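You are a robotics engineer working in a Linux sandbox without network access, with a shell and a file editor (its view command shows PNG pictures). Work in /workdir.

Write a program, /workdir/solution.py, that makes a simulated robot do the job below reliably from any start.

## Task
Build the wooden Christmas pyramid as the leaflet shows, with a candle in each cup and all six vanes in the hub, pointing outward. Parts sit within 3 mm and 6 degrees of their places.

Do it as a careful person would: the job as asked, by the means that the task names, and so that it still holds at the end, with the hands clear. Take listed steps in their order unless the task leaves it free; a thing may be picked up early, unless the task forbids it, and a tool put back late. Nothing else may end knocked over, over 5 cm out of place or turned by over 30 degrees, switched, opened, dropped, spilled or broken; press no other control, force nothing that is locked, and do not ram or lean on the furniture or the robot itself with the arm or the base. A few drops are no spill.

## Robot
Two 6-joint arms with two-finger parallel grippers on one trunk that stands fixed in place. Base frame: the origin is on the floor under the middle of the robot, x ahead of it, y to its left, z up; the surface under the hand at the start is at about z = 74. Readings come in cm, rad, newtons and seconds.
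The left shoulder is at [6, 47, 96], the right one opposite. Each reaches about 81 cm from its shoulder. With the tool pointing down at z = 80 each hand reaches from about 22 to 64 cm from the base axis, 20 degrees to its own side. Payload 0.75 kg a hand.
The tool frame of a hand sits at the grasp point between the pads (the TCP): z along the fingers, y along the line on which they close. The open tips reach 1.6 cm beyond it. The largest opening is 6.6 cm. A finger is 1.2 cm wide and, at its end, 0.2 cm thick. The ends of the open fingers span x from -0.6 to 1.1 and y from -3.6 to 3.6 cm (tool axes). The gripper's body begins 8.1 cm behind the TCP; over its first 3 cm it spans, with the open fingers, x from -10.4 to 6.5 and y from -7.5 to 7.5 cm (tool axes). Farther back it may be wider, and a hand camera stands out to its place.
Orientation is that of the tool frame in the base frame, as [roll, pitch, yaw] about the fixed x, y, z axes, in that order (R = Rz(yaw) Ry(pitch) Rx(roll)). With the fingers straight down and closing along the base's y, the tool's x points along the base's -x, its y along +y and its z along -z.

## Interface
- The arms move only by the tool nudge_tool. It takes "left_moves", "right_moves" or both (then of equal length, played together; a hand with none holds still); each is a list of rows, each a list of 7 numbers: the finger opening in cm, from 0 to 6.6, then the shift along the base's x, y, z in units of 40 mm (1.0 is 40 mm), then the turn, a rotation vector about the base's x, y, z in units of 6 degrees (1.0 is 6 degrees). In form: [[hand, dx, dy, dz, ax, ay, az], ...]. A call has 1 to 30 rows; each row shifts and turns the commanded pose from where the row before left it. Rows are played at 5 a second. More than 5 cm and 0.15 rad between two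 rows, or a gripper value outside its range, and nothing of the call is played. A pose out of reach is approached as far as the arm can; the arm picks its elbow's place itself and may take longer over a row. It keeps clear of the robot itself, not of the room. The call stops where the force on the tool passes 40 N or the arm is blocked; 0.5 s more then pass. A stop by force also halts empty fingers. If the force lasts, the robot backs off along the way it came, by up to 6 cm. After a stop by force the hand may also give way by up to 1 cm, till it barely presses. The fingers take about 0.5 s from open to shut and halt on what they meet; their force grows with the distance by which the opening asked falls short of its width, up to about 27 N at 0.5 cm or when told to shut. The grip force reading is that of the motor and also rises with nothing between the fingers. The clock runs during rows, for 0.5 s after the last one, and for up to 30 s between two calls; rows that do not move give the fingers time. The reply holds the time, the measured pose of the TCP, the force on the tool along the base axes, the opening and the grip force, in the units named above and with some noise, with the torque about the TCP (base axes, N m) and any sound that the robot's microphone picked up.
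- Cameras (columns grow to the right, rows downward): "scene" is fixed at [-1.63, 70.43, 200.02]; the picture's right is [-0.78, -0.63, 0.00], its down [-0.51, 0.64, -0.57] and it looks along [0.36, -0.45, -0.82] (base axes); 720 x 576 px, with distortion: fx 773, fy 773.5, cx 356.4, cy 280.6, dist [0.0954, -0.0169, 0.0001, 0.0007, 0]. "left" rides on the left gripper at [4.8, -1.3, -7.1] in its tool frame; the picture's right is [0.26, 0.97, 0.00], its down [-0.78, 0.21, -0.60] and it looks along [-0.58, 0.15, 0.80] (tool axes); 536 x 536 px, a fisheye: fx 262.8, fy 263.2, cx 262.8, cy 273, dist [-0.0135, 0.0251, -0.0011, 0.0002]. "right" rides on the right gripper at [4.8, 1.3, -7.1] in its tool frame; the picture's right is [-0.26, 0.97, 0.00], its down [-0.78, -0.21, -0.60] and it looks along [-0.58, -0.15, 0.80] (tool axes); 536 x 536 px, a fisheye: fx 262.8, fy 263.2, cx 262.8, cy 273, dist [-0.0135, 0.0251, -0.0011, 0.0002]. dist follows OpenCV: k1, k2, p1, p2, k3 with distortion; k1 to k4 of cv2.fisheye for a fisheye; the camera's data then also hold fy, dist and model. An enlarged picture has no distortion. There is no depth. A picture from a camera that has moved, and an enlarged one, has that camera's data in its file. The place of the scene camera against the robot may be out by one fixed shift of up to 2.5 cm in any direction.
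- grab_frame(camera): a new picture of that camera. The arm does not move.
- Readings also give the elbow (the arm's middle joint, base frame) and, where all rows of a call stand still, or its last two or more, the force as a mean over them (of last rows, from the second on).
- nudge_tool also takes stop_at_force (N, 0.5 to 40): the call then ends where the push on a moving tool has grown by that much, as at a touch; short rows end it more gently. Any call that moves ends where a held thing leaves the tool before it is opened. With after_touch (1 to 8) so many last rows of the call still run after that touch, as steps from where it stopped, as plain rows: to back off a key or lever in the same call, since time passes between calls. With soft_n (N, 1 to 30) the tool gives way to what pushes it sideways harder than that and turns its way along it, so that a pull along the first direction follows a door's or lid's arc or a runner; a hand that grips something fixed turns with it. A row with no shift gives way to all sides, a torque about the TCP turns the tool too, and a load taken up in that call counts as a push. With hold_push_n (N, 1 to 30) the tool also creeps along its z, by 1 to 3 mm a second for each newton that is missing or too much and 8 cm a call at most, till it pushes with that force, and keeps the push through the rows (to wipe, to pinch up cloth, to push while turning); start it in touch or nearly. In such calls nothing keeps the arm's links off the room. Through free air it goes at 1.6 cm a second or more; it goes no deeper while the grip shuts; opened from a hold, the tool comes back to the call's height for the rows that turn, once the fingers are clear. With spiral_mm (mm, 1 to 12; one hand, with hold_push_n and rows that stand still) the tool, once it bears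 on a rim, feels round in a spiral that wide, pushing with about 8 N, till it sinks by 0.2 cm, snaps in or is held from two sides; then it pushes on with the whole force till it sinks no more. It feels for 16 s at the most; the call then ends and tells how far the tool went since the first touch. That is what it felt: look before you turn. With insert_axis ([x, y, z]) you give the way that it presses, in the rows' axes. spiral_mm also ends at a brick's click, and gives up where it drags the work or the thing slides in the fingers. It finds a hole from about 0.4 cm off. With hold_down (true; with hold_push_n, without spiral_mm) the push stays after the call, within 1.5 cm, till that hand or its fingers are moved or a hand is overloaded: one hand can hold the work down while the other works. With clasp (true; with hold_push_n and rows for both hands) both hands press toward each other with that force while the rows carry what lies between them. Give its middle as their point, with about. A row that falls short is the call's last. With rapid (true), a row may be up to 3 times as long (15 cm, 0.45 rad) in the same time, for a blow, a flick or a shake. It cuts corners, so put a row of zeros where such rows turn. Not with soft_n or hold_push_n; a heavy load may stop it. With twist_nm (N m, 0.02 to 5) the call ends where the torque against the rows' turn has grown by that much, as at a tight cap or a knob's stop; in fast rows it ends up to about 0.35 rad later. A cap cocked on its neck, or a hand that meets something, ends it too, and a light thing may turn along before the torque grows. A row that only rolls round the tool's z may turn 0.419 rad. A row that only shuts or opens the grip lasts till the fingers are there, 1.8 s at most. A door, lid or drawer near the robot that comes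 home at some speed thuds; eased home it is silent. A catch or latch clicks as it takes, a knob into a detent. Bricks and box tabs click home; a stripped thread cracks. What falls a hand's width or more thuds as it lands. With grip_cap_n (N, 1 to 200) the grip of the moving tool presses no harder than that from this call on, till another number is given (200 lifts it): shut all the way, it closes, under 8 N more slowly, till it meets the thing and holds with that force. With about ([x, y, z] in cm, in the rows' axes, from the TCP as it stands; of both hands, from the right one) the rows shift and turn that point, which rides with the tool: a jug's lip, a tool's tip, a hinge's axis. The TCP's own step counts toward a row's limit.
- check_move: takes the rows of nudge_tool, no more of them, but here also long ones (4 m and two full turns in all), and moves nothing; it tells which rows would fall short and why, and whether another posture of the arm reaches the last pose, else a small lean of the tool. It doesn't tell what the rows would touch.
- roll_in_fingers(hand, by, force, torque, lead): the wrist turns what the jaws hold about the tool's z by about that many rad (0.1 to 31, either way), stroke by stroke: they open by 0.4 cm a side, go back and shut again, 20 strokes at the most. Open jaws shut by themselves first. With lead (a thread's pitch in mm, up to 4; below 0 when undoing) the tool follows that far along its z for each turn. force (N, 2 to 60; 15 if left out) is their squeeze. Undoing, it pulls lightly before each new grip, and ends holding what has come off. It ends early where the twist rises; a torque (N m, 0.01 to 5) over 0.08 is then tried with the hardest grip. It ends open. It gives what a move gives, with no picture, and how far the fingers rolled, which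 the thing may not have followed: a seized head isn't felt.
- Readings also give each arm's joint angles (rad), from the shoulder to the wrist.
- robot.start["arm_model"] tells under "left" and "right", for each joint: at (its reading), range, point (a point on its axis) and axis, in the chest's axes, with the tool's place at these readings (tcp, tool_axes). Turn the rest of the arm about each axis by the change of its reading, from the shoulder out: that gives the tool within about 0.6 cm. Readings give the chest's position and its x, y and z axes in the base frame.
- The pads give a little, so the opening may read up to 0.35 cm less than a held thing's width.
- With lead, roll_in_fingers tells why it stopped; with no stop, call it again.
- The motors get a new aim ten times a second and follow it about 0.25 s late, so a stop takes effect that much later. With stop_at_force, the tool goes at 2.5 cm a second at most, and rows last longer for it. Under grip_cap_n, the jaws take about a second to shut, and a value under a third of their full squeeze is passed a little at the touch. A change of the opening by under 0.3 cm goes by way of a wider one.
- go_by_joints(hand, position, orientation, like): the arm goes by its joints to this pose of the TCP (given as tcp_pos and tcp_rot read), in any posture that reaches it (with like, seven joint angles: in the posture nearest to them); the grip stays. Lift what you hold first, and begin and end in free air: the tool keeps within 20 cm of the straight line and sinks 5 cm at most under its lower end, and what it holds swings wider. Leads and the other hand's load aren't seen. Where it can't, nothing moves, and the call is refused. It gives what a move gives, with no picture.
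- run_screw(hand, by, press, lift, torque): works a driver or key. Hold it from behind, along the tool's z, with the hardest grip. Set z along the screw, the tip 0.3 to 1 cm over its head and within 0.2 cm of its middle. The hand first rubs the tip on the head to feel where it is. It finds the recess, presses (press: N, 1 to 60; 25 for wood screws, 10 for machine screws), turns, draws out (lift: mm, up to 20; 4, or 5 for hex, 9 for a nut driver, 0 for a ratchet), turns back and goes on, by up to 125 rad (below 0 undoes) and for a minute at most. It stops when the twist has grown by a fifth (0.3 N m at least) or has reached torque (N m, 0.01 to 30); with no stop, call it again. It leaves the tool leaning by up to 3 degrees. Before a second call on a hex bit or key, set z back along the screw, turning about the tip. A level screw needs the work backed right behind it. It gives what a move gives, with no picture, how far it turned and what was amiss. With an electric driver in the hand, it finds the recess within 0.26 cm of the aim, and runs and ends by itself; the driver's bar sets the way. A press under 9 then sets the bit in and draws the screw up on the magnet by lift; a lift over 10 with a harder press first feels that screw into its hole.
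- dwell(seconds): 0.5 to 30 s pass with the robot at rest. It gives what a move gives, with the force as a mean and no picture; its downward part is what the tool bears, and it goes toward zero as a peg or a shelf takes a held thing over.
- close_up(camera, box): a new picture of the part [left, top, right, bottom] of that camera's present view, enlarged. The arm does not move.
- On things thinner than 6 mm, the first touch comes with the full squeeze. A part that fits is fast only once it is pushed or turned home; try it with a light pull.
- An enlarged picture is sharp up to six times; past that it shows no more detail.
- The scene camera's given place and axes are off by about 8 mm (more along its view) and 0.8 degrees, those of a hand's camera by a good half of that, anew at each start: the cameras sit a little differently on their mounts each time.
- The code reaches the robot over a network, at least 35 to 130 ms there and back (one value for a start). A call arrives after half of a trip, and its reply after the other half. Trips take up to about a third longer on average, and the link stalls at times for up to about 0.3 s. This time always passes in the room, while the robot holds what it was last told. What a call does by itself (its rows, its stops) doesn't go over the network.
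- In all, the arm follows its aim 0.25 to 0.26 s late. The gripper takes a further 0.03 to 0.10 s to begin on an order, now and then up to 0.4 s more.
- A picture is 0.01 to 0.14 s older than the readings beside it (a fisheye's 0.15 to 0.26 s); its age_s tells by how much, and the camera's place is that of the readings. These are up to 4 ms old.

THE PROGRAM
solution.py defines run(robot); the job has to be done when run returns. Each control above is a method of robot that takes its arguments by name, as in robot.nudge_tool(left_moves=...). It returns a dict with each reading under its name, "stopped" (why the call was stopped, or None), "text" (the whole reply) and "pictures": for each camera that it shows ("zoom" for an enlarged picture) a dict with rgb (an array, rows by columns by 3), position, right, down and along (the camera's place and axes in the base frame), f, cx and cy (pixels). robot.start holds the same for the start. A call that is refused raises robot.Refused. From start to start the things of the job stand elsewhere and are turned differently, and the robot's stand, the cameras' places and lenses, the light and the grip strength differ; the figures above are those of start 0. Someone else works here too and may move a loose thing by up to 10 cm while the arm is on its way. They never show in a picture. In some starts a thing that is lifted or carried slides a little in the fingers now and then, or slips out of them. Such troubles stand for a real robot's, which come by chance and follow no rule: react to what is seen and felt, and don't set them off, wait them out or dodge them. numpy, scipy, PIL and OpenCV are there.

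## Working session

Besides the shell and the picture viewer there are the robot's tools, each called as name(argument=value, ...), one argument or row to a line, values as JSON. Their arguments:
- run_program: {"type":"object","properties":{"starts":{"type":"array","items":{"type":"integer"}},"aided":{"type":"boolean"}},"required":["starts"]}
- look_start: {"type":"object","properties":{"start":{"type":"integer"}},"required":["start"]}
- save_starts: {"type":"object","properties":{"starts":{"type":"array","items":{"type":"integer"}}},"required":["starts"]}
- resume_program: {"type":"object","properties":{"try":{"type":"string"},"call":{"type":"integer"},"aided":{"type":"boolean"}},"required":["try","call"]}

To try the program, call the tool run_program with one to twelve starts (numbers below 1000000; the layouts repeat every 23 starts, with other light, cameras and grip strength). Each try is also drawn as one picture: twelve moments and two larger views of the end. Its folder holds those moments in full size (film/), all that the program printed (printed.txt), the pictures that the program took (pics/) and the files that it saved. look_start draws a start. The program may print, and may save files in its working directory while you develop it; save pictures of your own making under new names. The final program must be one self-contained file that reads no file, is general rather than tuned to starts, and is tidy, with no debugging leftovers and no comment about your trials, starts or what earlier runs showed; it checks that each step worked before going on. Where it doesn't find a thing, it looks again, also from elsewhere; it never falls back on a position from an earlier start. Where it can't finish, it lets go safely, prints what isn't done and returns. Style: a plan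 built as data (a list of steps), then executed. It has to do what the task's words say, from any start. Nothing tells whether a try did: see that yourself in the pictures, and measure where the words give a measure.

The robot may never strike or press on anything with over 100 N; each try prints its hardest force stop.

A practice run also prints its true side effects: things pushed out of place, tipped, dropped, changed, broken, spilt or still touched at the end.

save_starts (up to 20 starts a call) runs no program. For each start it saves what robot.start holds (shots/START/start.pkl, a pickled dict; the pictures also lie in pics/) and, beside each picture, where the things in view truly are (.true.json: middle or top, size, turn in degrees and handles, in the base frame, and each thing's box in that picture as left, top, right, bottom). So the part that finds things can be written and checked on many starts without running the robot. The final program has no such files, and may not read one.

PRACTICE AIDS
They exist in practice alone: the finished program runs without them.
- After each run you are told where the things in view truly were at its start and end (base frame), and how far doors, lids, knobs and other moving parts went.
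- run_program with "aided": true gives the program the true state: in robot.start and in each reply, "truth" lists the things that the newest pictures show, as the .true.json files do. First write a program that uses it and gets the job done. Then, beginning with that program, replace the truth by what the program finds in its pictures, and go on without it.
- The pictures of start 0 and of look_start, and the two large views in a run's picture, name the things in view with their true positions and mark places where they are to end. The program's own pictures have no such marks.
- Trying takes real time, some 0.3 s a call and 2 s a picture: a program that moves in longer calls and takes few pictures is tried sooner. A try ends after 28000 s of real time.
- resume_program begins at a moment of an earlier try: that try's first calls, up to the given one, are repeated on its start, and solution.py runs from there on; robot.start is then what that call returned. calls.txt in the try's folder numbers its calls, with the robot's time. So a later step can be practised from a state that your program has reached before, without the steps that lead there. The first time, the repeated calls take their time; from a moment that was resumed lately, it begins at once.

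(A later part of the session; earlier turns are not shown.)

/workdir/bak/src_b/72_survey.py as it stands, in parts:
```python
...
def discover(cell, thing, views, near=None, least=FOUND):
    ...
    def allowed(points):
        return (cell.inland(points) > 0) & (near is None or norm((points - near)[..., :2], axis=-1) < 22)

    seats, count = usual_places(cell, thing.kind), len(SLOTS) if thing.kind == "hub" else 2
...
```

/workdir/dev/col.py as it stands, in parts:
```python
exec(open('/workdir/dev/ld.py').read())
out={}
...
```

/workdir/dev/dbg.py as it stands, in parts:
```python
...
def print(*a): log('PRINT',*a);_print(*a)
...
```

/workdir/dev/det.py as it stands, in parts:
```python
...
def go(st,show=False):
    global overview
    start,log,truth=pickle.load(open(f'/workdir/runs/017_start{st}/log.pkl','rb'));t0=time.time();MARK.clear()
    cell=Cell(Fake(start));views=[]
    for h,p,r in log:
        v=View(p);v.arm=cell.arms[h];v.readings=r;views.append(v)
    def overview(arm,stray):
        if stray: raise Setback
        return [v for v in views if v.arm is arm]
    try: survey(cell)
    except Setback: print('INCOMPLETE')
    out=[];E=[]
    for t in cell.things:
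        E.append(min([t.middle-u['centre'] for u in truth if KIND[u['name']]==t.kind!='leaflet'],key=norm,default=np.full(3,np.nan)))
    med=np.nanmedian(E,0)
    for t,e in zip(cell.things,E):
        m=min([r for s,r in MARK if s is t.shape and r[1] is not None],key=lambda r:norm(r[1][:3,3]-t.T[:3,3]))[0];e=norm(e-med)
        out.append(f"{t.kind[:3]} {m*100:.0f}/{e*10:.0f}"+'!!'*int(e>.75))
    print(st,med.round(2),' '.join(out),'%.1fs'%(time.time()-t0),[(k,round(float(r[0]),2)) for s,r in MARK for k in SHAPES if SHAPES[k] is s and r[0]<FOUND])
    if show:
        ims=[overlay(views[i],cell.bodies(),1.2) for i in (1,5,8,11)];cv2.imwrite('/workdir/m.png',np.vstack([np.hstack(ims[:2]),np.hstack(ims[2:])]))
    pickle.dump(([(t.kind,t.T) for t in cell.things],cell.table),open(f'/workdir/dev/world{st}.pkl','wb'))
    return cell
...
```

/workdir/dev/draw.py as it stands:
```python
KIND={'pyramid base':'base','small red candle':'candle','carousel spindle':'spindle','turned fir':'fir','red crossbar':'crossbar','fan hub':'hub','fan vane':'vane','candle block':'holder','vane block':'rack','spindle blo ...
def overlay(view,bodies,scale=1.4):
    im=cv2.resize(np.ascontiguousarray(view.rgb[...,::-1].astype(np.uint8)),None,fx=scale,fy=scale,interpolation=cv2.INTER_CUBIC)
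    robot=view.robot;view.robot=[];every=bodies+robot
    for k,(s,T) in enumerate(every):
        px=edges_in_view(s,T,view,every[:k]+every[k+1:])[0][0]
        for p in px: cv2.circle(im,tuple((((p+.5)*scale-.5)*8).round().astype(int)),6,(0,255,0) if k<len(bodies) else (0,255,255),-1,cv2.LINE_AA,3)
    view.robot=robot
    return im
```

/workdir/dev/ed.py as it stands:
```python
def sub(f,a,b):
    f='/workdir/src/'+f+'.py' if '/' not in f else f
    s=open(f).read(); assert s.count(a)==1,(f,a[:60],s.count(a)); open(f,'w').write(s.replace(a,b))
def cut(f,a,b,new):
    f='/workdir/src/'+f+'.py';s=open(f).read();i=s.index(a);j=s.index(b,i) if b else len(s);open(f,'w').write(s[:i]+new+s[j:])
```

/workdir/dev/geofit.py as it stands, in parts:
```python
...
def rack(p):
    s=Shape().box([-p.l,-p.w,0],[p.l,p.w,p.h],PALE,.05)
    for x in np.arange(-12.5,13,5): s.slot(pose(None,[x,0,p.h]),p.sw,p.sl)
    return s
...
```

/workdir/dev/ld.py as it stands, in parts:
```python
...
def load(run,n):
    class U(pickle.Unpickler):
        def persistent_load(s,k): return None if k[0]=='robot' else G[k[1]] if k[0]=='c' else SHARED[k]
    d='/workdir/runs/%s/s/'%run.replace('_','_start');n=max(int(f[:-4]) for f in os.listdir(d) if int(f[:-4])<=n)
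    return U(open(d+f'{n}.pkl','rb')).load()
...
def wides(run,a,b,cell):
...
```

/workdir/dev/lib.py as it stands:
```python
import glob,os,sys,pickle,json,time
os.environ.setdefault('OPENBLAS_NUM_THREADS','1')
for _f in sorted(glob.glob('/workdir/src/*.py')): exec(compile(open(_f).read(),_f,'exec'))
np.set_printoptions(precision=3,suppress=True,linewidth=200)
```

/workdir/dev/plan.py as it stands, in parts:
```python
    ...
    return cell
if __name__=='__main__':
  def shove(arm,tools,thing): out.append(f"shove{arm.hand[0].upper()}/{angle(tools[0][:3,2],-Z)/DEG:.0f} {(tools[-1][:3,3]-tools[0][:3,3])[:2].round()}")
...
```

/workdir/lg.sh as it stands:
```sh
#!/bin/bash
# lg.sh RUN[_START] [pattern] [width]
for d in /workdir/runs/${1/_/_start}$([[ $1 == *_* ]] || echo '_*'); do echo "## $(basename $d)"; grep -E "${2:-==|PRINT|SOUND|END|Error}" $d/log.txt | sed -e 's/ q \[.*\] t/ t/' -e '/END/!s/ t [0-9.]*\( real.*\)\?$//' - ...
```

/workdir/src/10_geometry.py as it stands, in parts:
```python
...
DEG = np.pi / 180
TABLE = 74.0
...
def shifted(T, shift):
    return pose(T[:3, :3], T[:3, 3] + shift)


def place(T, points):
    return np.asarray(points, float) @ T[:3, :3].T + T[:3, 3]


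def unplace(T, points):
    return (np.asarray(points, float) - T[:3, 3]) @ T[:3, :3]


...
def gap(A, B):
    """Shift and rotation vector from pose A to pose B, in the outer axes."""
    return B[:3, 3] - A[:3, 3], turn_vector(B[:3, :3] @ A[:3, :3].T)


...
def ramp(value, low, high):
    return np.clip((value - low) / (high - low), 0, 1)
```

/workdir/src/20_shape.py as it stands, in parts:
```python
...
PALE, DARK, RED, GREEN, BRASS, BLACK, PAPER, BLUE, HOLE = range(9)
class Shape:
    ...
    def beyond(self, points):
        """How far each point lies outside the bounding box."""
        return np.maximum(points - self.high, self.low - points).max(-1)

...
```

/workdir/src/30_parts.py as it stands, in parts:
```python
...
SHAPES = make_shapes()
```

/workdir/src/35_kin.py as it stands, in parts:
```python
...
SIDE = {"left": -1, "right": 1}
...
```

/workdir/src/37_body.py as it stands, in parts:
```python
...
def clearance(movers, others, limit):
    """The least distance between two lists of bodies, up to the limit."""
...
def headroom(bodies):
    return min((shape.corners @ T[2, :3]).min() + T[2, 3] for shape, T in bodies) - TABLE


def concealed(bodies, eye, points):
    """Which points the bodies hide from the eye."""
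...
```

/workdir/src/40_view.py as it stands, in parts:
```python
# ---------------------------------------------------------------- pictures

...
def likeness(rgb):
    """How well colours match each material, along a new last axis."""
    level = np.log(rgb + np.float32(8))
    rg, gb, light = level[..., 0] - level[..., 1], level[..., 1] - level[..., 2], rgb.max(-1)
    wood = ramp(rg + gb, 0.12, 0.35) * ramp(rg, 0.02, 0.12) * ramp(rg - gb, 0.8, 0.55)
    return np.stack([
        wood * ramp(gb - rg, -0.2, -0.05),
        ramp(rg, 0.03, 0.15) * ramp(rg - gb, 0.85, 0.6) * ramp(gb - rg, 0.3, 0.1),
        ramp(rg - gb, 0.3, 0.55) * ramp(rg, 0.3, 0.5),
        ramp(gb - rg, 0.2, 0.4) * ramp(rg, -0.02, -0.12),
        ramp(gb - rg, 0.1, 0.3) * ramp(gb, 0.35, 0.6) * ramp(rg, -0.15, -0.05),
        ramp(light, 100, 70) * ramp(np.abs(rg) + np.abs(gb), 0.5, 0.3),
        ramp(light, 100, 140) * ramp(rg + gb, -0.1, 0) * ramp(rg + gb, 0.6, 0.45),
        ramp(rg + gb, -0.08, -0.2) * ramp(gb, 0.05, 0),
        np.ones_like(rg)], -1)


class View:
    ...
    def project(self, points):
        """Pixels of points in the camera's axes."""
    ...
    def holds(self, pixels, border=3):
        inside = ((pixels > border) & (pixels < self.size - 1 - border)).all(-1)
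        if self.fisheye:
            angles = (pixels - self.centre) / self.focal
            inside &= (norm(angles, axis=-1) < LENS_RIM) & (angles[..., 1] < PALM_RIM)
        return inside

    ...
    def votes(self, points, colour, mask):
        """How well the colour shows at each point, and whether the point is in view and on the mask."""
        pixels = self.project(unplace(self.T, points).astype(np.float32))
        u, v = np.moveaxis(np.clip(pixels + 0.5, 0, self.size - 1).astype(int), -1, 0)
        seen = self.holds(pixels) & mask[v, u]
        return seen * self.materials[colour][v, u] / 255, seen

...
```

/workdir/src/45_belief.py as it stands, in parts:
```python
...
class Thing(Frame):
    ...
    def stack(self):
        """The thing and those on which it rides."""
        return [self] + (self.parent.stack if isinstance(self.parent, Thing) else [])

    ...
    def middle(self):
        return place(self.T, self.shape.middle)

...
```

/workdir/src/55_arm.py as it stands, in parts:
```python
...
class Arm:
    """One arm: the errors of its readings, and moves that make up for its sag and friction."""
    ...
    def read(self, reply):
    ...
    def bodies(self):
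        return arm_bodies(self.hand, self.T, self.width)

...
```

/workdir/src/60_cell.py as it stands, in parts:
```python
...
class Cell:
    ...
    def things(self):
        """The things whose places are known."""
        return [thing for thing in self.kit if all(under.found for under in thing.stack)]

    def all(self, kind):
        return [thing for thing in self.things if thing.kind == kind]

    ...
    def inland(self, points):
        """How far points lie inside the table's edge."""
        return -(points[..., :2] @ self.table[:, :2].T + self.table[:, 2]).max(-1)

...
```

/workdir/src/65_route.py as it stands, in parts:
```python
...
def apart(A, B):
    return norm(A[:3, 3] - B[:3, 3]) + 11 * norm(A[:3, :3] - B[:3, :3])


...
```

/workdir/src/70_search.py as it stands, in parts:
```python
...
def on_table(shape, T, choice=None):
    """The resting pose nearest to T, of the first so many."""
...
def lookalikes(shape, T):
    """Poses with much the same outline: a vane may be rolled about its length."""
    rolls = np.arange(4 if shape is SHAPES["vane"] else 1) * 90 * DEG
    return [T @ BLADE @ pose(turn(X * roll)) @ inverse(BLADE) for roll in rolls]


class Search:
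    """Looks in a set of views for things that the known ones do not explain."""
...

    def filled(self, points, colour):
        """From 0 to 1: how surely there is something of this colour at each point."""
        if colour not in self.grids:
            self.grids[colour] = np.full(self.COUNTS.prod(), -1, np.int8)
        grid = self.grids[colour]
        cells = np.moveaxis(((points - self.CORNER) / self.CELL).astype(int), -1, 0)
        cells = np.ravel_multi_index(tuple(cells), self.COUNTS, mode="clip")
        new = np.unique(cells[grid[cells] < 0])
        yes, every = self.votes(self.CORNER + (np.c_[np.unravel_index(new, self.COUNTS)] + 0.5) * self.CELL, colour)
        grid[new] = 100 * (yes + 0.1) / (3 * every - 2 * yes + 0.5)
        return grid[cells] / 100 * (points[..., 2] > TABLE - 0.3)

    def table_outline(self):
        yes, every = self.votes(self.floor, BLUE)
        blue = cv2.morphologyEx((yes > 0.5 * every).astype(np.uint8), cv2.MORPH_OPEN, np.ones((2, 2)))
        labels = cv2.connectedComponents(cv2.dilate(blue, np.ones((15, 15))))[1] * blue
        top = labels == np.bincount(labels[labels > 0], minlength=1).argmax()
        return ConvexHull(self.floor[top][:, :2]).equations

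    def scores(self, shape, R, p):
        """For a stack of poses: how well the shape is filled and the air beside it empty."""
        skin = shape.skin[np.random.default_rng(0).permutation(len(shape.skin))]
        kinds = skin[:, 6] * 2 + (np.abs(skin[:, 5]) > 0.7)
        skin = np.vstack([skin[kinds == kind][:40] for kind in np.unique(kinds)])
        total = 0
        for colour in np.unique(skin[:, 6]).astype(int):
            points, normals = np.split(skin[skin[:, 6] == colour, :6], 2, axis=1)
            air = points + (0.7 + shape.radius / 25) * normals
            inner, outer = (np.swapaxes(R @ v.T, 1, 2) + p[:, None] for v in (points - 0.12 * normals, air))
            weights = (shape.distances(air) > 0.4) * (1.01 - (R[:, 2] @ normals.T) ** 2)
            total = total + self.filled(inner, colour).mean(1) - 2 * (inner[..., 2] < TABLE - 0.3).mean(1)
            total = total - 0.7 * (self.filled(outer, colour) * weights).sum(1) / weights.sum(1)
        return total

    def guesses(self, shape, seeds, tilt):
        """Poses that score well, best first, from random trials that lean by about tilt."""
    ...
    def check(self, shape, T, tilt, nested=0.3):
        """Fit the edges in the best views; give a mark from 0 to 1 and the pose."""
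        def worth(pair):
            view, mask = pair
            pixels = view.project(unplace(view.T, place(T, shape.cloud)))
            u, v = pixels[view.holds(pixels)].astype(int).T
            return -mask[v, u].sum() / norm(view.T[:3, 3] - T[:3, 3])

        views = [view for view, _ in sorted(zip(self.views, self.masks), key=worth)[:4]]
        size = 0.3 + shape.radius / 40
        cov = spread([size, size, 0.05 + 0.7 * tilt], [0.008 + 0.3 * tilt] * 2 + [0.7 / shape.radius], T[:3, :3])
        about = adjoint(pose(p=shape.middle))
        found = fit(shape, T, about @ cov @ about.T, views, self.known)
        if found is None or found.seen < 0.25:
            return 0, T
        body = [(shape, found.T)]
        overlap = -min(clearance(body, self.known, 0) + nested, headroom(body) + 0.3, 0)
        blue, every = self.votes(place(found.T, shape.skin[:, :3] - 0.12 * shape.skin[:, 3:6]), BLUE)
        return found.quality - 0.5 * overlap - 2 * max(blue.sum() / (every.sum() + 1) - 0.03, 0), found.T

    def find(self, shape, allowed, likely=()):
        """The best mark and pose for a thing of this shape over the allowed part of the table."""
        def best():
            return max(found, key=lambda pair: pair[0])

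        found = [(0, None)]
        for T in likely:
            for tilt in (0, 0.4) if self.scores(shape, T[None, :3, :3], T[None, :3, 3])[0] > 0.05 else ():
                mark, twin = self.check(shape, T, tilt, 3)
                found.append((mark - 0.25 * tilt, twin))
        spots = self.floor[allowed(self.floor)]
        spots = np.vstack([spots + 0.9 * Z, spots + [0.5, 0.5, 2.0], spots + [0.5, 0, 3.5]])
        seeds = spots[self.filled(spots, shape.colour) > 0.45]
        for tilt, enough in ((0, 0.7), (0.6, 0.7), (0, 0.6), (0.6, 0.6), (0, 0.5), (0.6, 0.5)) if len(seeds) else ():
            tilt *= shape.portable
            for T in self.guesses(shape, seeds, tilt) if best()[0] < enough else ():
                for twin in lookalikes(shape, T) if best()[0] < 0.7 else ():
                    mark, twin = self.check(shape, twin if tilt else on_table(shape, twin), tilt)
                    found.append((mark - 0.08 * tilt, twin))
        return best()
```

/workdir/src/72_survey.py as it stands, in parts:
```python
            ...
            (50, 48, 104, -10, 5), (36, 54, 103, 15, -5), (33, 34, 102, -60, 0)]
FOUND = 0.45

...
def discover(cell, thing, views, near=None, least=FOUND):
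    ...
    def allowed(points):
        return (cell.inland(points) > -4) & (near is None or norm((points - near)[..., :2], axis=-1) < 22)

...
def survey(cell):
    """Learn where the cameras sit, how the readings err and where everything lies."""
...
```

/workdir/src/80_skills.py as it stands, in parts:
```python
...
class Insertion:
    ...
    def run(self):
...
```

View /workdir/m.png

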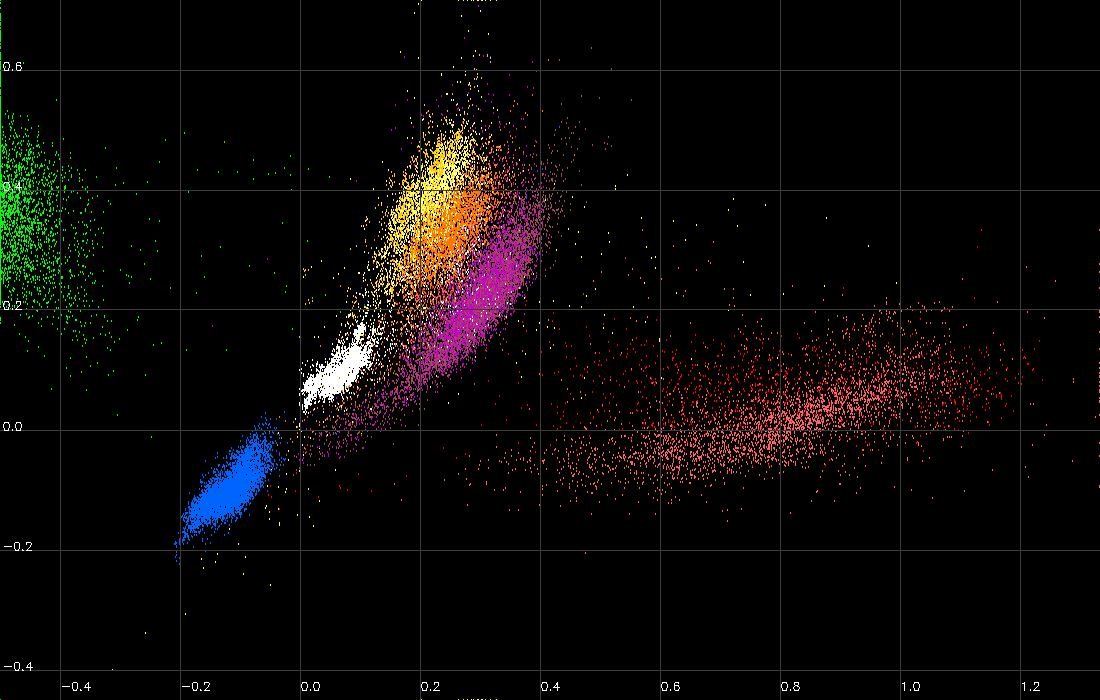

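```bash
cd /workdir; cat > /tmp/e.py <<'E'
exec(open('dev/ed.py').read())
sub('40_view','ramp(rg + gb, 0.12, 0.35) * ramp(rg, 0.02, 0.12) * ramp(rg - gb, 0.8, 0.55)','ramp(rg + gb, 0.12, 0.28) * ramp(rg + 0.4 * gb, 0.05, 0.13)')
sub('40_view','''    wood = ramp(rg + gb, 0.12, 0.28) * ramp(rg + 0.4 * gb, 0.05, 0.13)
''','')
sub('40_view','        wood * ramp','        ramp(rg + gb, 0.12, 0.28) * ramp(rg + 0.4 * gb, 0.05, 0.13) * ramp')
sub('40_view','ramp(rg + gb, -0.08, -0.2) * ramp(gb, 0.05, 0),','ramp(rg + gb, -0.04, -0.12) * ramp(gb, 0.08, 0.03) * ramp(light, 60, 90),')
sub('40_view','ramp(rg - gb, 0.3, 0.55) * ramp(rg, 0.3, 0.5),','ramp(rg - gb, 0.22, 0.45) * ramp(rg, 0.22, 0.42),')
E
python3 /tmp/e.py; cat > dev/sur.py <<'E'
exec(open('/workdir/dev/ld.py').read())
class Fake:
    def __init__(s,start): s.start=start
Arm.glide=lambda *a:None
MARK=[];_find=Search.find
def find(s,shape,*a):
    r=_find(s,shape,*a);MARK.append((shape,r));return r
Search.find=find
def truth(st):
    T={}
    for f in glob.glob(f'/workdir/shots/{st%23}/pics/*.true.json'):
        J=json.load(open(f))
        for u in (J['things'] if isinstance(J,dict) else J): T[tuple(u['centre'])]=u
    return list(T.values())
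def go(run,show=False):
    global overview
    t0=time.time();MARK.clear();d='/workdir/runs/%s/'%run.replace('_','_start')
    c=load(run,min(int(f[:-4]) for f in os.listdir(d+'s')));views=wides(run,0,42,c)[:12];start=dict(views[0].readings,pictures={})
    for h in SIDE: start['pictures'][h]=dict(json.load(open(d+f'pics/000_{h}.json')),rgb=cv2.imread(d+f'pics/000_{h}.png'))
    cell=Cell(Fake(start));cell.reply=views[-1].readings
    for v in views: v.arm=cell.arms[v.arm.hand]
    def overview(arm,stray):
        if stray: raise Setback
        return [v for v in views if v.arm is arm]
    try: survey(cell)
    except Setback: pass
    tr=truth(int(run[4:]));out=[]
    E=[min([t.middle-u['centre'] for u in tr if KIND.get(u['name'])==t.kind!='leaflet'],key=norm,default=np.full(3,np.nan)) for t in cell.things];med=np.nanmedian(E,0)
    for t,e in zip(cell.things,E):
        m=min([r for s,r in MARK if s is t.shape and r[1] is not None],key=lambda r:norm(r[1][:3,3]-t.T[:3,3]))[0];e=norm(e-med)
        if m<.62 or e>.6: out.append(f"{t.kind[:3]} {m*100:.0f}/{e*10:.0f}"+'!!'*int(e>.75))
    miss=[u['centre'] for u in tr if KIND.get(u['name']) not in (None,'leaflet') and min(norm(t.middle-med-u['centre']) for t in cell.things)>1.5]
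    g=Search([],[]).floor.reshape(-1,3);p=g[cell.inland(g)>0]
    print(run,p.min(0)[:2].astype(int),p.max(0)[:2].astype(int),' '.join(out),'%.0fs'%(time.time()-t0),[(k,round(float(r[0]),2)) for s,r in MARK for k in SHAPES if SHAPES[k] is s and r[0]<FOUND] or '',miss or '',flush=True)
    if show:
        ims=[overlay(views[i],cell.bodies(),.8) for i in show];cv2.imwrite('/workdir/m.png',np.vstack([np.hstack(ims[:3]),np.hstack(ims[3:])]))
    return cell,views
if __name__=='__main__':
    for st in sys.argv[1:]: go(st,range(6,12) if len(sys.argv)==2 else None)
E
cat > sur.sh <<'E'
cd /workdir; ls -d runs/$1 | sed -e 's/runs.//' -e 's/start//' | xargs -n3 -P2 python3 dev/sur.py 2>&1 | cut -c1-200
E
bash sur.sh '02[34]_*'
```

```text
023_15 [ 15 -57] [102  70] bas 61/1 18s  
023_16 [ 15 -58] [97 70] can 61/2 11s  
023_1 [ 15 -53] [101  74] rac 57/nan 46s [('base', 0.06), ('stand', 0.42), ('vane', 0.29), ('vane', 0.29)] [[35.8, -6.6, 76.0], [57.1, -21.1, 75.0]]
023_17 [ 36 -58] [104  69] sta 47/nan 25s [('vane', 0.27)] [[72.8, -29.6, 75.0]]
023_12 [ 30 -63] [99 64]  17s [('base', 0.44)] 
023_19 [ 31 -62] [102  65] can 61/2 17s  
023_2 [ 36 -47] [104  79]  14s  
023_13 [ 15 -67] [103  60] bas 59/2 27s [('base', 0.4), ('base', 0.35)] 
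023_3 [ 35 -52] [104  75] can 66/7 can 72/10!! can 71/11!! can 70/6 26s [('leaflet', 0.23), ('holder', 0.33)] [[38.7, 38.3, 75.0]]
023_7 [ 15 -62] [102  65]  22s [('vane', 0.32)] [[37.5, -43.3, 76.0]]
024_18 [ 30 -67] [102  60] can 59/2 can 47/2 15s [('leaflet', 0.19)] 
024_12 [ 30 -63] [98 64]  25s [('base', 0.43), ('vane', 0.35)] [[54.5, -38.5, 75.0]]
024_2 [ 36 -47] [104  79]  29s [('vane', 0.25)] [[52.5, -33.1, 75.0]]
024_17 [ 36 -58] [104  70] can 77/9!! 34s [('holder', 0.29), ('stand', 0.43), ('vane', 0.33)] [[72.8, -29.6, 75.0], [39.9, 35.6, 75.0]]
024_20 [ 30 -62] [101  65]  18s  
024_21 [ 25 -68] [97 60] can 61/2 22s [('stand', 0.43), ('vane', 0.38)] [[53.9, -57.6, 75.0]]
024_3 [ 35 -52] [104  75] can 61/11!! can 71/8!! can 71/10!! can 60/6 26s [('holder', 0.34)] [[38.7, 38.3, 75.0]]
024_27 [ 26 -57] [98 70]  22s [('vane', 0.42)] [[32.3, -9.2, 76.0]]
024_30 [ 15 -62] [102  64] bas 60/1 rac 60/0 36s [('vane', 0.4), ('vane', 0.36)] [[62.8, -33.8, 75.0], [37.5, -43.3, 76.0]]
024_29 [ 15 -48] [97 79]  20s [('base', 0.06)] 
024_31 [ 15 -68] [97 59] van 49/553!! 21s  [[34.7, -44.8, 75.3]]
024_33 [ 30 -52] [100  75] can 55/0 26s [('base', 0.15)] 
```

```bash
cd /workdir; cat > /tmp/e.py <<'E'
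exec(open('dev/ed.py').read())
cut('70_search','        labels = cv2.connected','        return ConvexHull','''        labels = cv2.connectedComponents(blue)[1]
        areas = np.bincount(labels.ravel(), blue.ravel())
        top = areas[labels] > 0.12 * areas.max()
''')
sub('72_survey','(cell.inland(points) > -4)','(cell.inland(points) > 0)')
E
python3 /tmp/e.py; cat > /tmp/t.py <<'E'
__name__='x'
exec(open('/workdir/dev/sur.py').read())
ims=[]
for r in sys.argv[1:]:
    cell,views=go(r);S=Search(views,cell.bodies())
    yes,every=S.votes(S.floor,BLUE);f=np.max([S.filled(S.floor+z*Z,PALE) for z in(.9,2,3.5)],0)
    im=np.stack([yes/(every+.01)*160,np.minimum(every,5)*28+0*f,(f>.45)*255],-1).astype(np.uint8);im[np.abs(cell.inland(S.floor))<.5]=255
    ims.append(cv2.resize(im[::-1,::-1],None,fx=4,fy=4,interpolation=0))
cv2.imwrite('m.png',np.vstack([np.hstack(ims[i:i+2]) for i in range(0,len(ims),2)]))
E
python3 /tmp/t.py 023_1 024_17 024_30 024_2 | cut -c1-200
```

```text
023_1 [ 30 -53] [101  74] rac 57/nan 27s [('base', 0.07), ('stand', 0.0)] 
024_17 [ 36 -58] [104  70]  14s [('stand', 0.42)] 
024_30 [ 30 -62] [102  64] bas 61/1 rac 60/0 24s [('vane', 0.41)] [[37.5, -43.3, 76.0]]
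024_2 [ 36 -47] [104  79]  12s  
```

View /workdir/m.png

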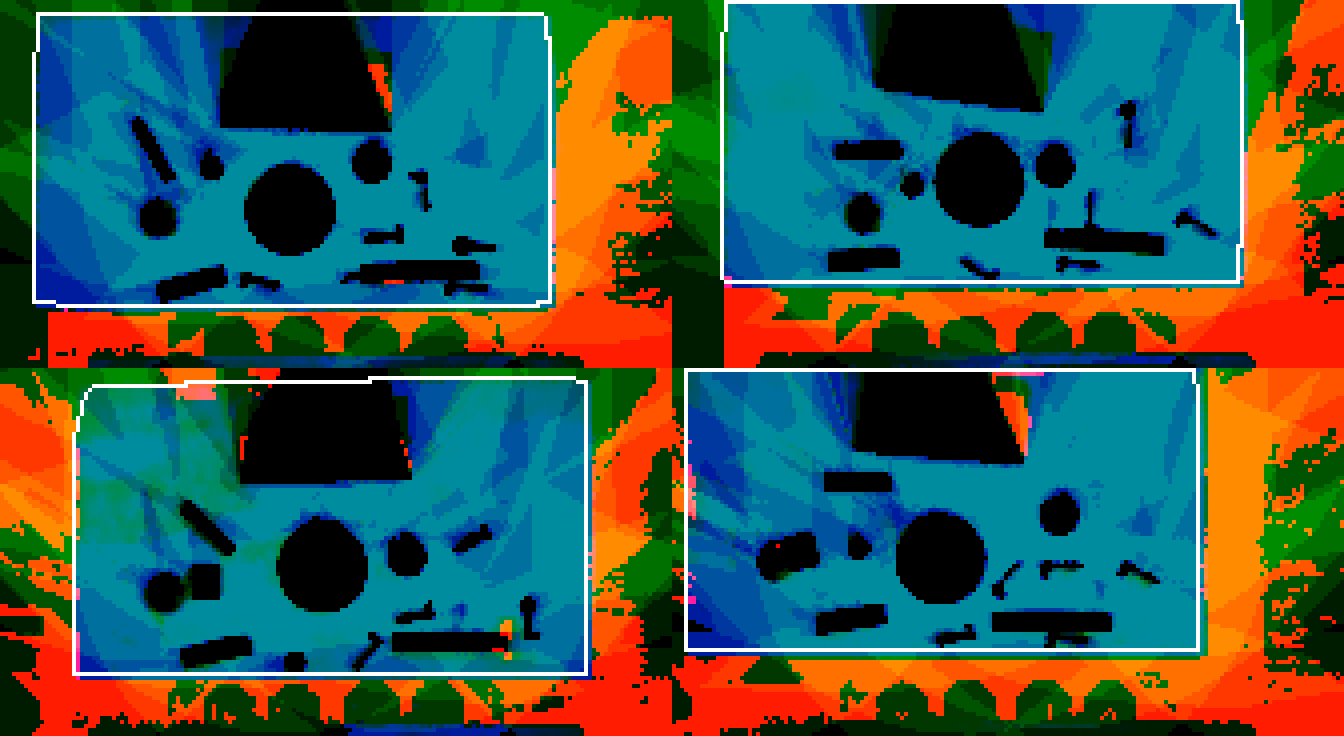

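```bash
cd /workdir; cat > /tmp/e.py <<'E'
exec(open('dev/ed.py').read())
sub('72_survey','''        return (cell.inland(points) > 0) & (near is None or norm((points - near)[..., :2], axis=-1) < 22)
''','''        nearby = near is None or norm((points - near)[..., :2], axis=-1) < 22
        return nearby & (cell.inland(points) > 1.5) & (thing.kind == "leaflet" or points[..., 0] < FARTHEST)
''')
sub('72_survey','FOUND = 0.45','FOUND, FARTHEST = 0.45, 80.0')
E
python3 /tmp/e.py; cat > /tmp/t.py <<'E'
__name__='x'
exec(open('/workdir/dev/sur.py').read())
ims=[]
for r,ref,P in(('024_30','023_7',[37.5,-43.3,76]),('023_7','023_7',[37.5,-43.3,76]),('024_31','world8',[34.7,-44.8,75.3]),('024_27','024_27',[32.3,-9.2,76])):
    W=pickle.load(open(f'dev/{ref}.pkl','rb'))[0] if 'w' in ref else [(t.kind,t.T) for t in load(ref,130).things]
    cell,views=go(r);rack=cell.all('rack')[0];T=min((T for k,T in W if k=='vane'),key=lambda T:norm(place(T,SHAPES['vane'].middle)-P))
    T=shifted(T,rack.T[:3,3]-dict(W)['rack'][:3,3]);sh=SHAPES['vane']
    for t in cell.all('vane'):
        if norm(t.middle-P)<3: t.found=False
    S=Search(views,cell.bodies());m,T=S.check(sh,T,.6)
    print(' true: mark %.2f'%m,'score',S.scores(sh,T[None,:3,:3],T[None,:3,3]),'clear',clearance([(sh,T)],S.known,1),headroom([(sh,T)]))
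    spots=S.floor[(cell.inland(S.floor)>1.5)&(S.floor[...,0]<80)];spots = np.vstack([spots + 0.9 * Z, spots + [0.5, 0.5, 2.0], spots + [0.5, 0, 3.5]]);seeds = spots[S.filled(spots, PALE) > 0.45]
    print(' seeds',len(seeds),(norm(seeds-P,axis=1)<6).sum())
    for k in range(3):
        o=[]
        for G_ in S.guesses(sh,seeds,.6):
            L=min(lookalikes(sh,G_),key=lambda L:apart(L,T))
            o.append('%.2f:%.1f/%.0f'%(S.scores(sh,G_[None,:3,:3],G_[None,:3,3])[0],norm(place(L,sh.middle)-place(T,sh.middle)),norm(gap(L,T)[1])/DEG)+('=%.2f'%S.check(sh,L,.6)[0] if apart(L,T)<20 else ''))
        print('  ',*o)
E
python3 /tmp/t.py | cut -c1-200
```

```text
024_30 [ 30 -62] [102  64] bas 60/1 rac 59/0 19s  
 true: mark 0.85 score [0.509] clear 0.0120015360110457 0.2788377332938978
 seeds 42 42
   0.53:0.2/5=0.85 0.44:0.6/180 0.33:12.3/72 0.36:3.6/140 0.34:3.3/107 0.37:4.8/90 0.35:1.6/146
   0.49:0.4/4=0.87 0.40:12.6/122 0.42:1.4/173 0.38:3.2/139 0.30:7.3/34=-1.25 0.29:7.2/68 0.33:3.9/102
   0.50:0.4/8=0.87 0.47:0.2/178 0.36:2.5/136 0.33:6.8/53 0.33:3.0/124 0.34:5.5/80 0.31:3.5/71
023_7 [ 30 -62] [102  65] rac 61/0 11s  
 true: mark 0.87 score [0.584] clear -0.03149875051184203 0.2271880051734172
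 seeds 57 42
   0.60:0.2/2=0.85 0.38:109.2/162 0.46:1.4/166 0.31:109.7/44 0.32:109.7/19 0.39:3.0/109 0.37:4.5/106
   0.60:0.3/2=0.86 0.54:1.4/173 0.35:110.2/164 0.40:109.8/25 0.34:110.0/15 0.31:115.2/115 0.33:7.9/17=-1.45
   0.51:1.0/10=0.86 0.41:110.0/23 0.37:109.9/157 0.39:0.4/169 0.34:7.7/14=-1.06 0.38:3.3/122 0.37:3.9/111
024_31 [ 25 -68] [97 59]  13s  
 true: mark 0.85 score [0.523] clear -0.12601294677582464 -0.03778058162552611
 seeds 74 37
   0.54:80.6/100 0.61:1.1/175 0.56:0.2/4=0.86 0.46:77.0/93 0.41:80.0/90 0.41:3.6/167 0.35:78.6/74
   0.61:0.8/178 0.52:79.7/105 0.52:1.7/45=-0.40 0.50:79.7/98 0.51:78.0/88 0.38:4.6/48=-0.17 0.41:76.6/106
   0.62:0.7/26=0.84 0.57:1.3/166 0.48:3.4/161 0.51:79.8/101 0.49:77.8/87 0.50:77.9/87 0.44:80.2/79
024_27 [ 26 -57] [98 70] van 76/364!! 17s  [[32.3, -9.2, 76.0]]
 true: mark 0.43 score [0.108] clear -0.9928045958878179 0.8958421318766483
 seeds 19 11
   0.44:50.5/159 0.37:93.2/179 0.39:14.7/102 0.35:94.2/169 0.35:94.1/15 0.36:46.8/24 0.29:45.2/155
   0.39:94.7/172 0.41:14.9/88 0.39:93.3/30 0.31:94.2/159 0.36:50.7/19 0.32:49.3/176 0.30:94.2/175
   0.45:94.1/21 0.44:50.8/161 0.42:13.1/102 0.32:46.6/170 0.31:51.9/37 0.31:45.5/28 0.30:13.2/89
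```

```bash
cd /workdir; cat > /tmp/t.py <<'E'
__name__='x'
exec(open('/workdir/dev/sur.py').read())
cell,views=go('024_27');print([t.middle.round(1).tolist() for t in cell.all('vane')],[u['centre'] for u in truth(27) if 'fan vane' in u['name']])
ims=[]
for P in([32.3,-9.2,76],):
    P=np.array(P);V=[v for v in views if v.holds(v.project(unplace(v.T,P))) and not concealed(v.robot,v.T[:3,3],P[None])[0]]
    V.sort(key=lambda v:norm(v.T[:3,3]-P));row=[]
    for v in (V*4)[:4]:
        u=v.project(unplace(v.T,P))*3;row+=[cv2.getRectSubPix(overlay(v,cell.bodies(),3),(320,320),(float(u[0]),float(u[1])))]
    ims.append(np.hstack(row))
cv2.imwrite('m.png',np.vstack(ims))
E
python3 /tmp/t.py | cut -c1-330; ./lg.sh 024_27 'PRINT|MOVED|== pick vane|look_for' 60 | cut -c1-900
```

```text
024_27 [ 26 -57] [98 70] van 54/526!! 16s  [[32.3, -9.2, 76.0]]
[[34.3, -23.7, 76.6], [48.8, -26.7, 75.1], [31.8, 16.6, 75.1], [50.7, -43.2, 75.1], [33.3, -49.6, 75.1], [27.3, 69.0, 77.4]] [[31.4, 16.3, 75.0], [32.3, -9.2, 76.0], [32.4, -49.7, 75.0], [48.0, -27.1, 75.0], [33.5, -24.0, 76.6], [49.8, -43.6, 75.0]]
## 024_start27
[527] MOVED hub [61.0, -15.7, 76.6] [65.3, -7.3, 76.6] hands [529] ! hub is not where it was [529] look_for hub [628] pick vane right w 0.26 tilt 47 camup  [712] pick vane left w 0.26 tilt 5 skew 44 [796] pick vane right w 0.26 tilt 46  [890] pick vane left w 0.26 tilt 20 camup  [894] ! vane is not where it was [894] look_for vane [924] pick vane right w 0.26 tilt 47 camup  [953] ! vane is not where it was [954] look_for vane [1061] pick vane right w 1.2 tilt 32  [1146] pick vane right w 4.1 tilt 8  [1179] pick vane right w 0.26 tilt 24 skew 22 [1286] PRINT The pyramid is built.
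```

View /workdir/m.png

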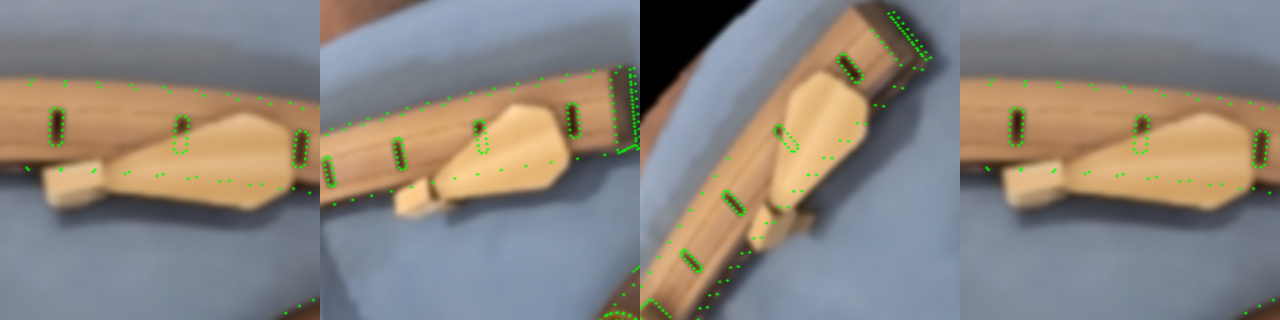

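```bash
cd /workdir; cat > /tmp/e.py <<'E'
exec(open('dev/ed.py').read())
cut('70_search','    def filled(','    def table_outline','''    def nearness(self, points, limit):
        """Each point's distance from the known things, up to the limit."""
        distances = np.full(len(points), limit)
        for shape, T in self.known:
            local = unplace(T, points)
            near = shape.beyond(local) < limit
            distances[near] = np.minimum(distances[near], shape.distances(local[near]))
        return distances

    def filled(self, points, colour):
        """From 0 to 1: how surely there is something of this colour at each point; below 0 inside known things."""
        if colour not in self.grids:
            self.grids[colour] = np.full(self.COUNTS.prod(), -128, np.int8)
        grid = self.grids[colour]
        cells = np.moveaxis(((points - self.CORNER) / self.CELL).astype(int), -1, 0)
        cells = np.ravel_multi_index(tuple(cells), self.COUNTS, mode="clip")
        new = np.unique(cells[grid[cells] == -128])
        centres = self.CORNER + (np.c_[np.unravel_index(new, self.COUNTS)] + 0.5) * self.CELL
        yes, every = self.votes(centres, colour)
        grid[new] = np.where(self.nearness(centres, 0.0) < -0.2, -30, 100 * (yes + 0.2) / (3 * every - 2 * yes + 0.7))
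        return grid[cells] / 100 * (points[..., 2] > TABLE - 0.3)

''')
sub('70_search','(self.filled(outer, colour) * weights)','(np.maximum(self.filled(outer, colour), 0) * weights)')
cut('70_search','        body = [(shape, found.T)]','    def find(','''        body, rest = [(shape, found.T)], on_table(shape, found.T)
        room = clearance(body, self.known, 1.5)
        overlap = -min(room + nested, headroom(body) + 0.3, 0)
        floating = ramp(room, 0.5, 1.5) * ramp(np.abs((found.T - rest)[2, 2:] @ [[shape.radius, 0], [0, 1]]).max(), 0.7, 1.5)
        blue, every = self.votes(place(found.T, shape.skin[:, :3] - 0.12 * shape.skin[:, 3:6]), BLUE)
        bare = max(blue.sum() / (every.sum() + 1) - 0.03, 0)
        return found.quality - 0.5 * overlap - 0.4 * floating - 2 * bare, found.T

''')
sub('70_search','''ramp(np.abs((found.T - rest)[2, 2:] @ [[shape.radius, 0], [0, 1]]).max(), 0.7, 1.5)''','''ramp((place(found.T, shape.middle) - place(rest, shape.middle))[2], 0.6, 1.2)''')
cut('70_search','        for tilt, enough in ((0, 0.7)','        return best()\n','''        propped = seeds[self.nearness(seeds, 4.0) < 4]
        for enough, (tilt, origins) in product((0.7, 0.62, 0.55), ((0, seeds), (0.6, seeds), (0.6, propped))):
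            tilt *= shape.portable
            for T in self.guesses(shape, origins, tilt) if len(origins) and best()[0] < enough else ():
                for twin in lookalikes(shape, T) if best()[0] < 0.7 else ():
                    mark, twin = self.check(shape, twin if tilt else on_table(shape, twin), tilt)
                    found.append((mark - 0.08 * tilt, twin))
''')
E
python3 /tmp/e.py; bash sur.sh '02[34]_*'
```

```text
023_15 [ 30 -57] [102  70] can 53/2 18s [('candle', 0.32), ('candle', 0.0)] [[35.7, 38.3, 78.1], [36.2, 34.3, 78.1]]
023_1 [ 30 -53] [101  74] rac 56/nan 24s [('candle', 0.0), ('candle', 0.0), ('stand', 0.0)] [[33.9, 37.8, 78.1], [35.0, 34.0, 78.1]]
023_16 [ 25 -58] [97 70]  9s [('candle', 0.0), ('candle', 0.0), ('candle', 0.0)] [[27.9, 29.7, 78.1], [28.4, 25.7, 78.1], [29.0, 21.8, 78.1]]
023_12 [ 30 -63] [99 64]  13s [('base', 0.43), ('candle', 0.0), ('candle', 0.0), ('candle', 0.0)] [[34.5, 32.8, 78.1], [34.7, 28.8, 78.1], [34.9, 24.8, 78.1]]
023_17 [ 36 -58] [104  69] van 61/1 22s [('candle', 0.0), ('candle', 0.0), ('candle', 0.0), ('stand', 0.2)] [[39.8, 37.6, 78.1], [40.1, 33.7, 78.1], [40.4, 29.7, 78.1]]
023_13 [ 30 -67] [103  60] bas 59/2 23s [('base', 0.4), ('base', 0.35), ('candle', 0.0), ('candle', 0.0)] [[34.1, 24.2, 78.1], [34.6, 20.2, 78.1]]
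023_19 [ 31 -62] [102  65] fir 61/2 12s [('candle', 0.0), ('candle', 0.0), ('candle', 0.0)] [[34.3, 23.4, 78.1], [34.2, 19.4, 78.1], [34.1, 15.4, 78.1]]
023_2 [ 36 -47] [104  79]  9s [('candle', 0.0), ('candle', 0.0)] [[41.9, 40.8, 78.1], [42.5, 36.9, 78.1]]
023_7 [ 30 -62] [102  65]  12s [('candle', 0.0), ('candle', 0.0), ('candle', 0.0)] [[34.5, 31.3, 78.1], [35.4, 27.4, 78.1], [36.3, 23.5, 78.1]]
023_3 [ 35 -52] [104  75]  15s [('candle', 0.34), ('candle', 0.07), ('candle', 0.13)] [[38.8, 40.3, 78.1], [38.5, 36.3, 78.1], [38.2, 32.3, 78.1]]
024_12 [ 30 -63] [97 64]  14s [('base', 0.43), ('candle', 0.0), ('candle', 0.0), ('candle', 0.0)] [[34.5, 32.8, 78.1], [34.7, 28.8, 78.1], [34.9, 24.8, 78.1]]
024_18 [ 30 -67] [102  60]  17s [('candle', 0.41), ('candle', 0.41), ('candle', 0.42)] [[35.0, 24.7, 78.1], [35.0, 20.7, 78.1], [35.0, 16.7, 78.1]]
024_17 [ 36 -58] [104  70]  16s [('candle', 0.0), ('candle', 0.0), ('candle', 0.0), ('stand', 0.27)] [[39.8, 37.6, 78.1], [40.1, 33.7, 78.1], [40.4, 29.7, 78.1]]
024_2 [ 36 -47] [104  79]  11s [('candle', 0.06)] [[42.5, 36.9, 78.1]]
024_21 [ 25 -68] [97 60] can 56/1 14s [('candle', 0.0), ('candle', 0.0), ('stand', 0.39)] [[33.8, 26.8, 78.1], [33.5, 22.8, 78.1]]
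024_20 [ 30 -62] [101  65] can 50/1 25s [('candle', 0.24), ('candle', 0.42)] [[35.7, 24.5, 78.1], [36.9, 20.7, 78.1]]
024_27 [ 26 -57] [98 70]  23s [('candle', 0.0), ('candle', 0.15), ('candle', 0.35)] [[39.0, 36.9, 78.1], [38.5, 32.9, 78.1], [38.1, 28.9, 78.1]]
024_3 [ 35 -52] [104  75]  9s [('candle', 0.0), ('candle', 0.0), ('candle', 0.0)] [[38.8, 40.3, 78.1], [38.5, 36.3, 78.1], [38.2, 32.3, 78.1]]
024_29 [ 25 -48] [97 79] spi 82/7 12s [('candle', 0.0), ('candle', 0.0), ('candle', 0.0)] [[30.0, 39.4, 78.1], [31.1, 35.6, 78.1], [32.3, 31.7, 78.1]]
024_30 [ 30 -62] [102  64] bas 60/1 rac 58/0 20s [('candle', 0.0), ('candle', 0.0), ('candle', 0.0)] [[34.5, 31.3, 78.1], [35.4, 27.4, 78.1], [36.3, 23.5, 78.1]]
024_33 [ 30 -53] [101  74] fir 62/2 rac 56/nan can 47/10!! 21s [('candle', 0.38), ('candle', 0.16)] [[36.0, 39.8, 78.1], [35.8, 35.8, 78.1]]
024_31 [ 25 -68] [97 59]  10s [('candle', 0.0), ('candle', 0.0), ('candle', 0.0)] [[28.8, 25.3, 78.1], [29.7, 21.4, 78.1], [30.5, 17.5, 78.1]]
```

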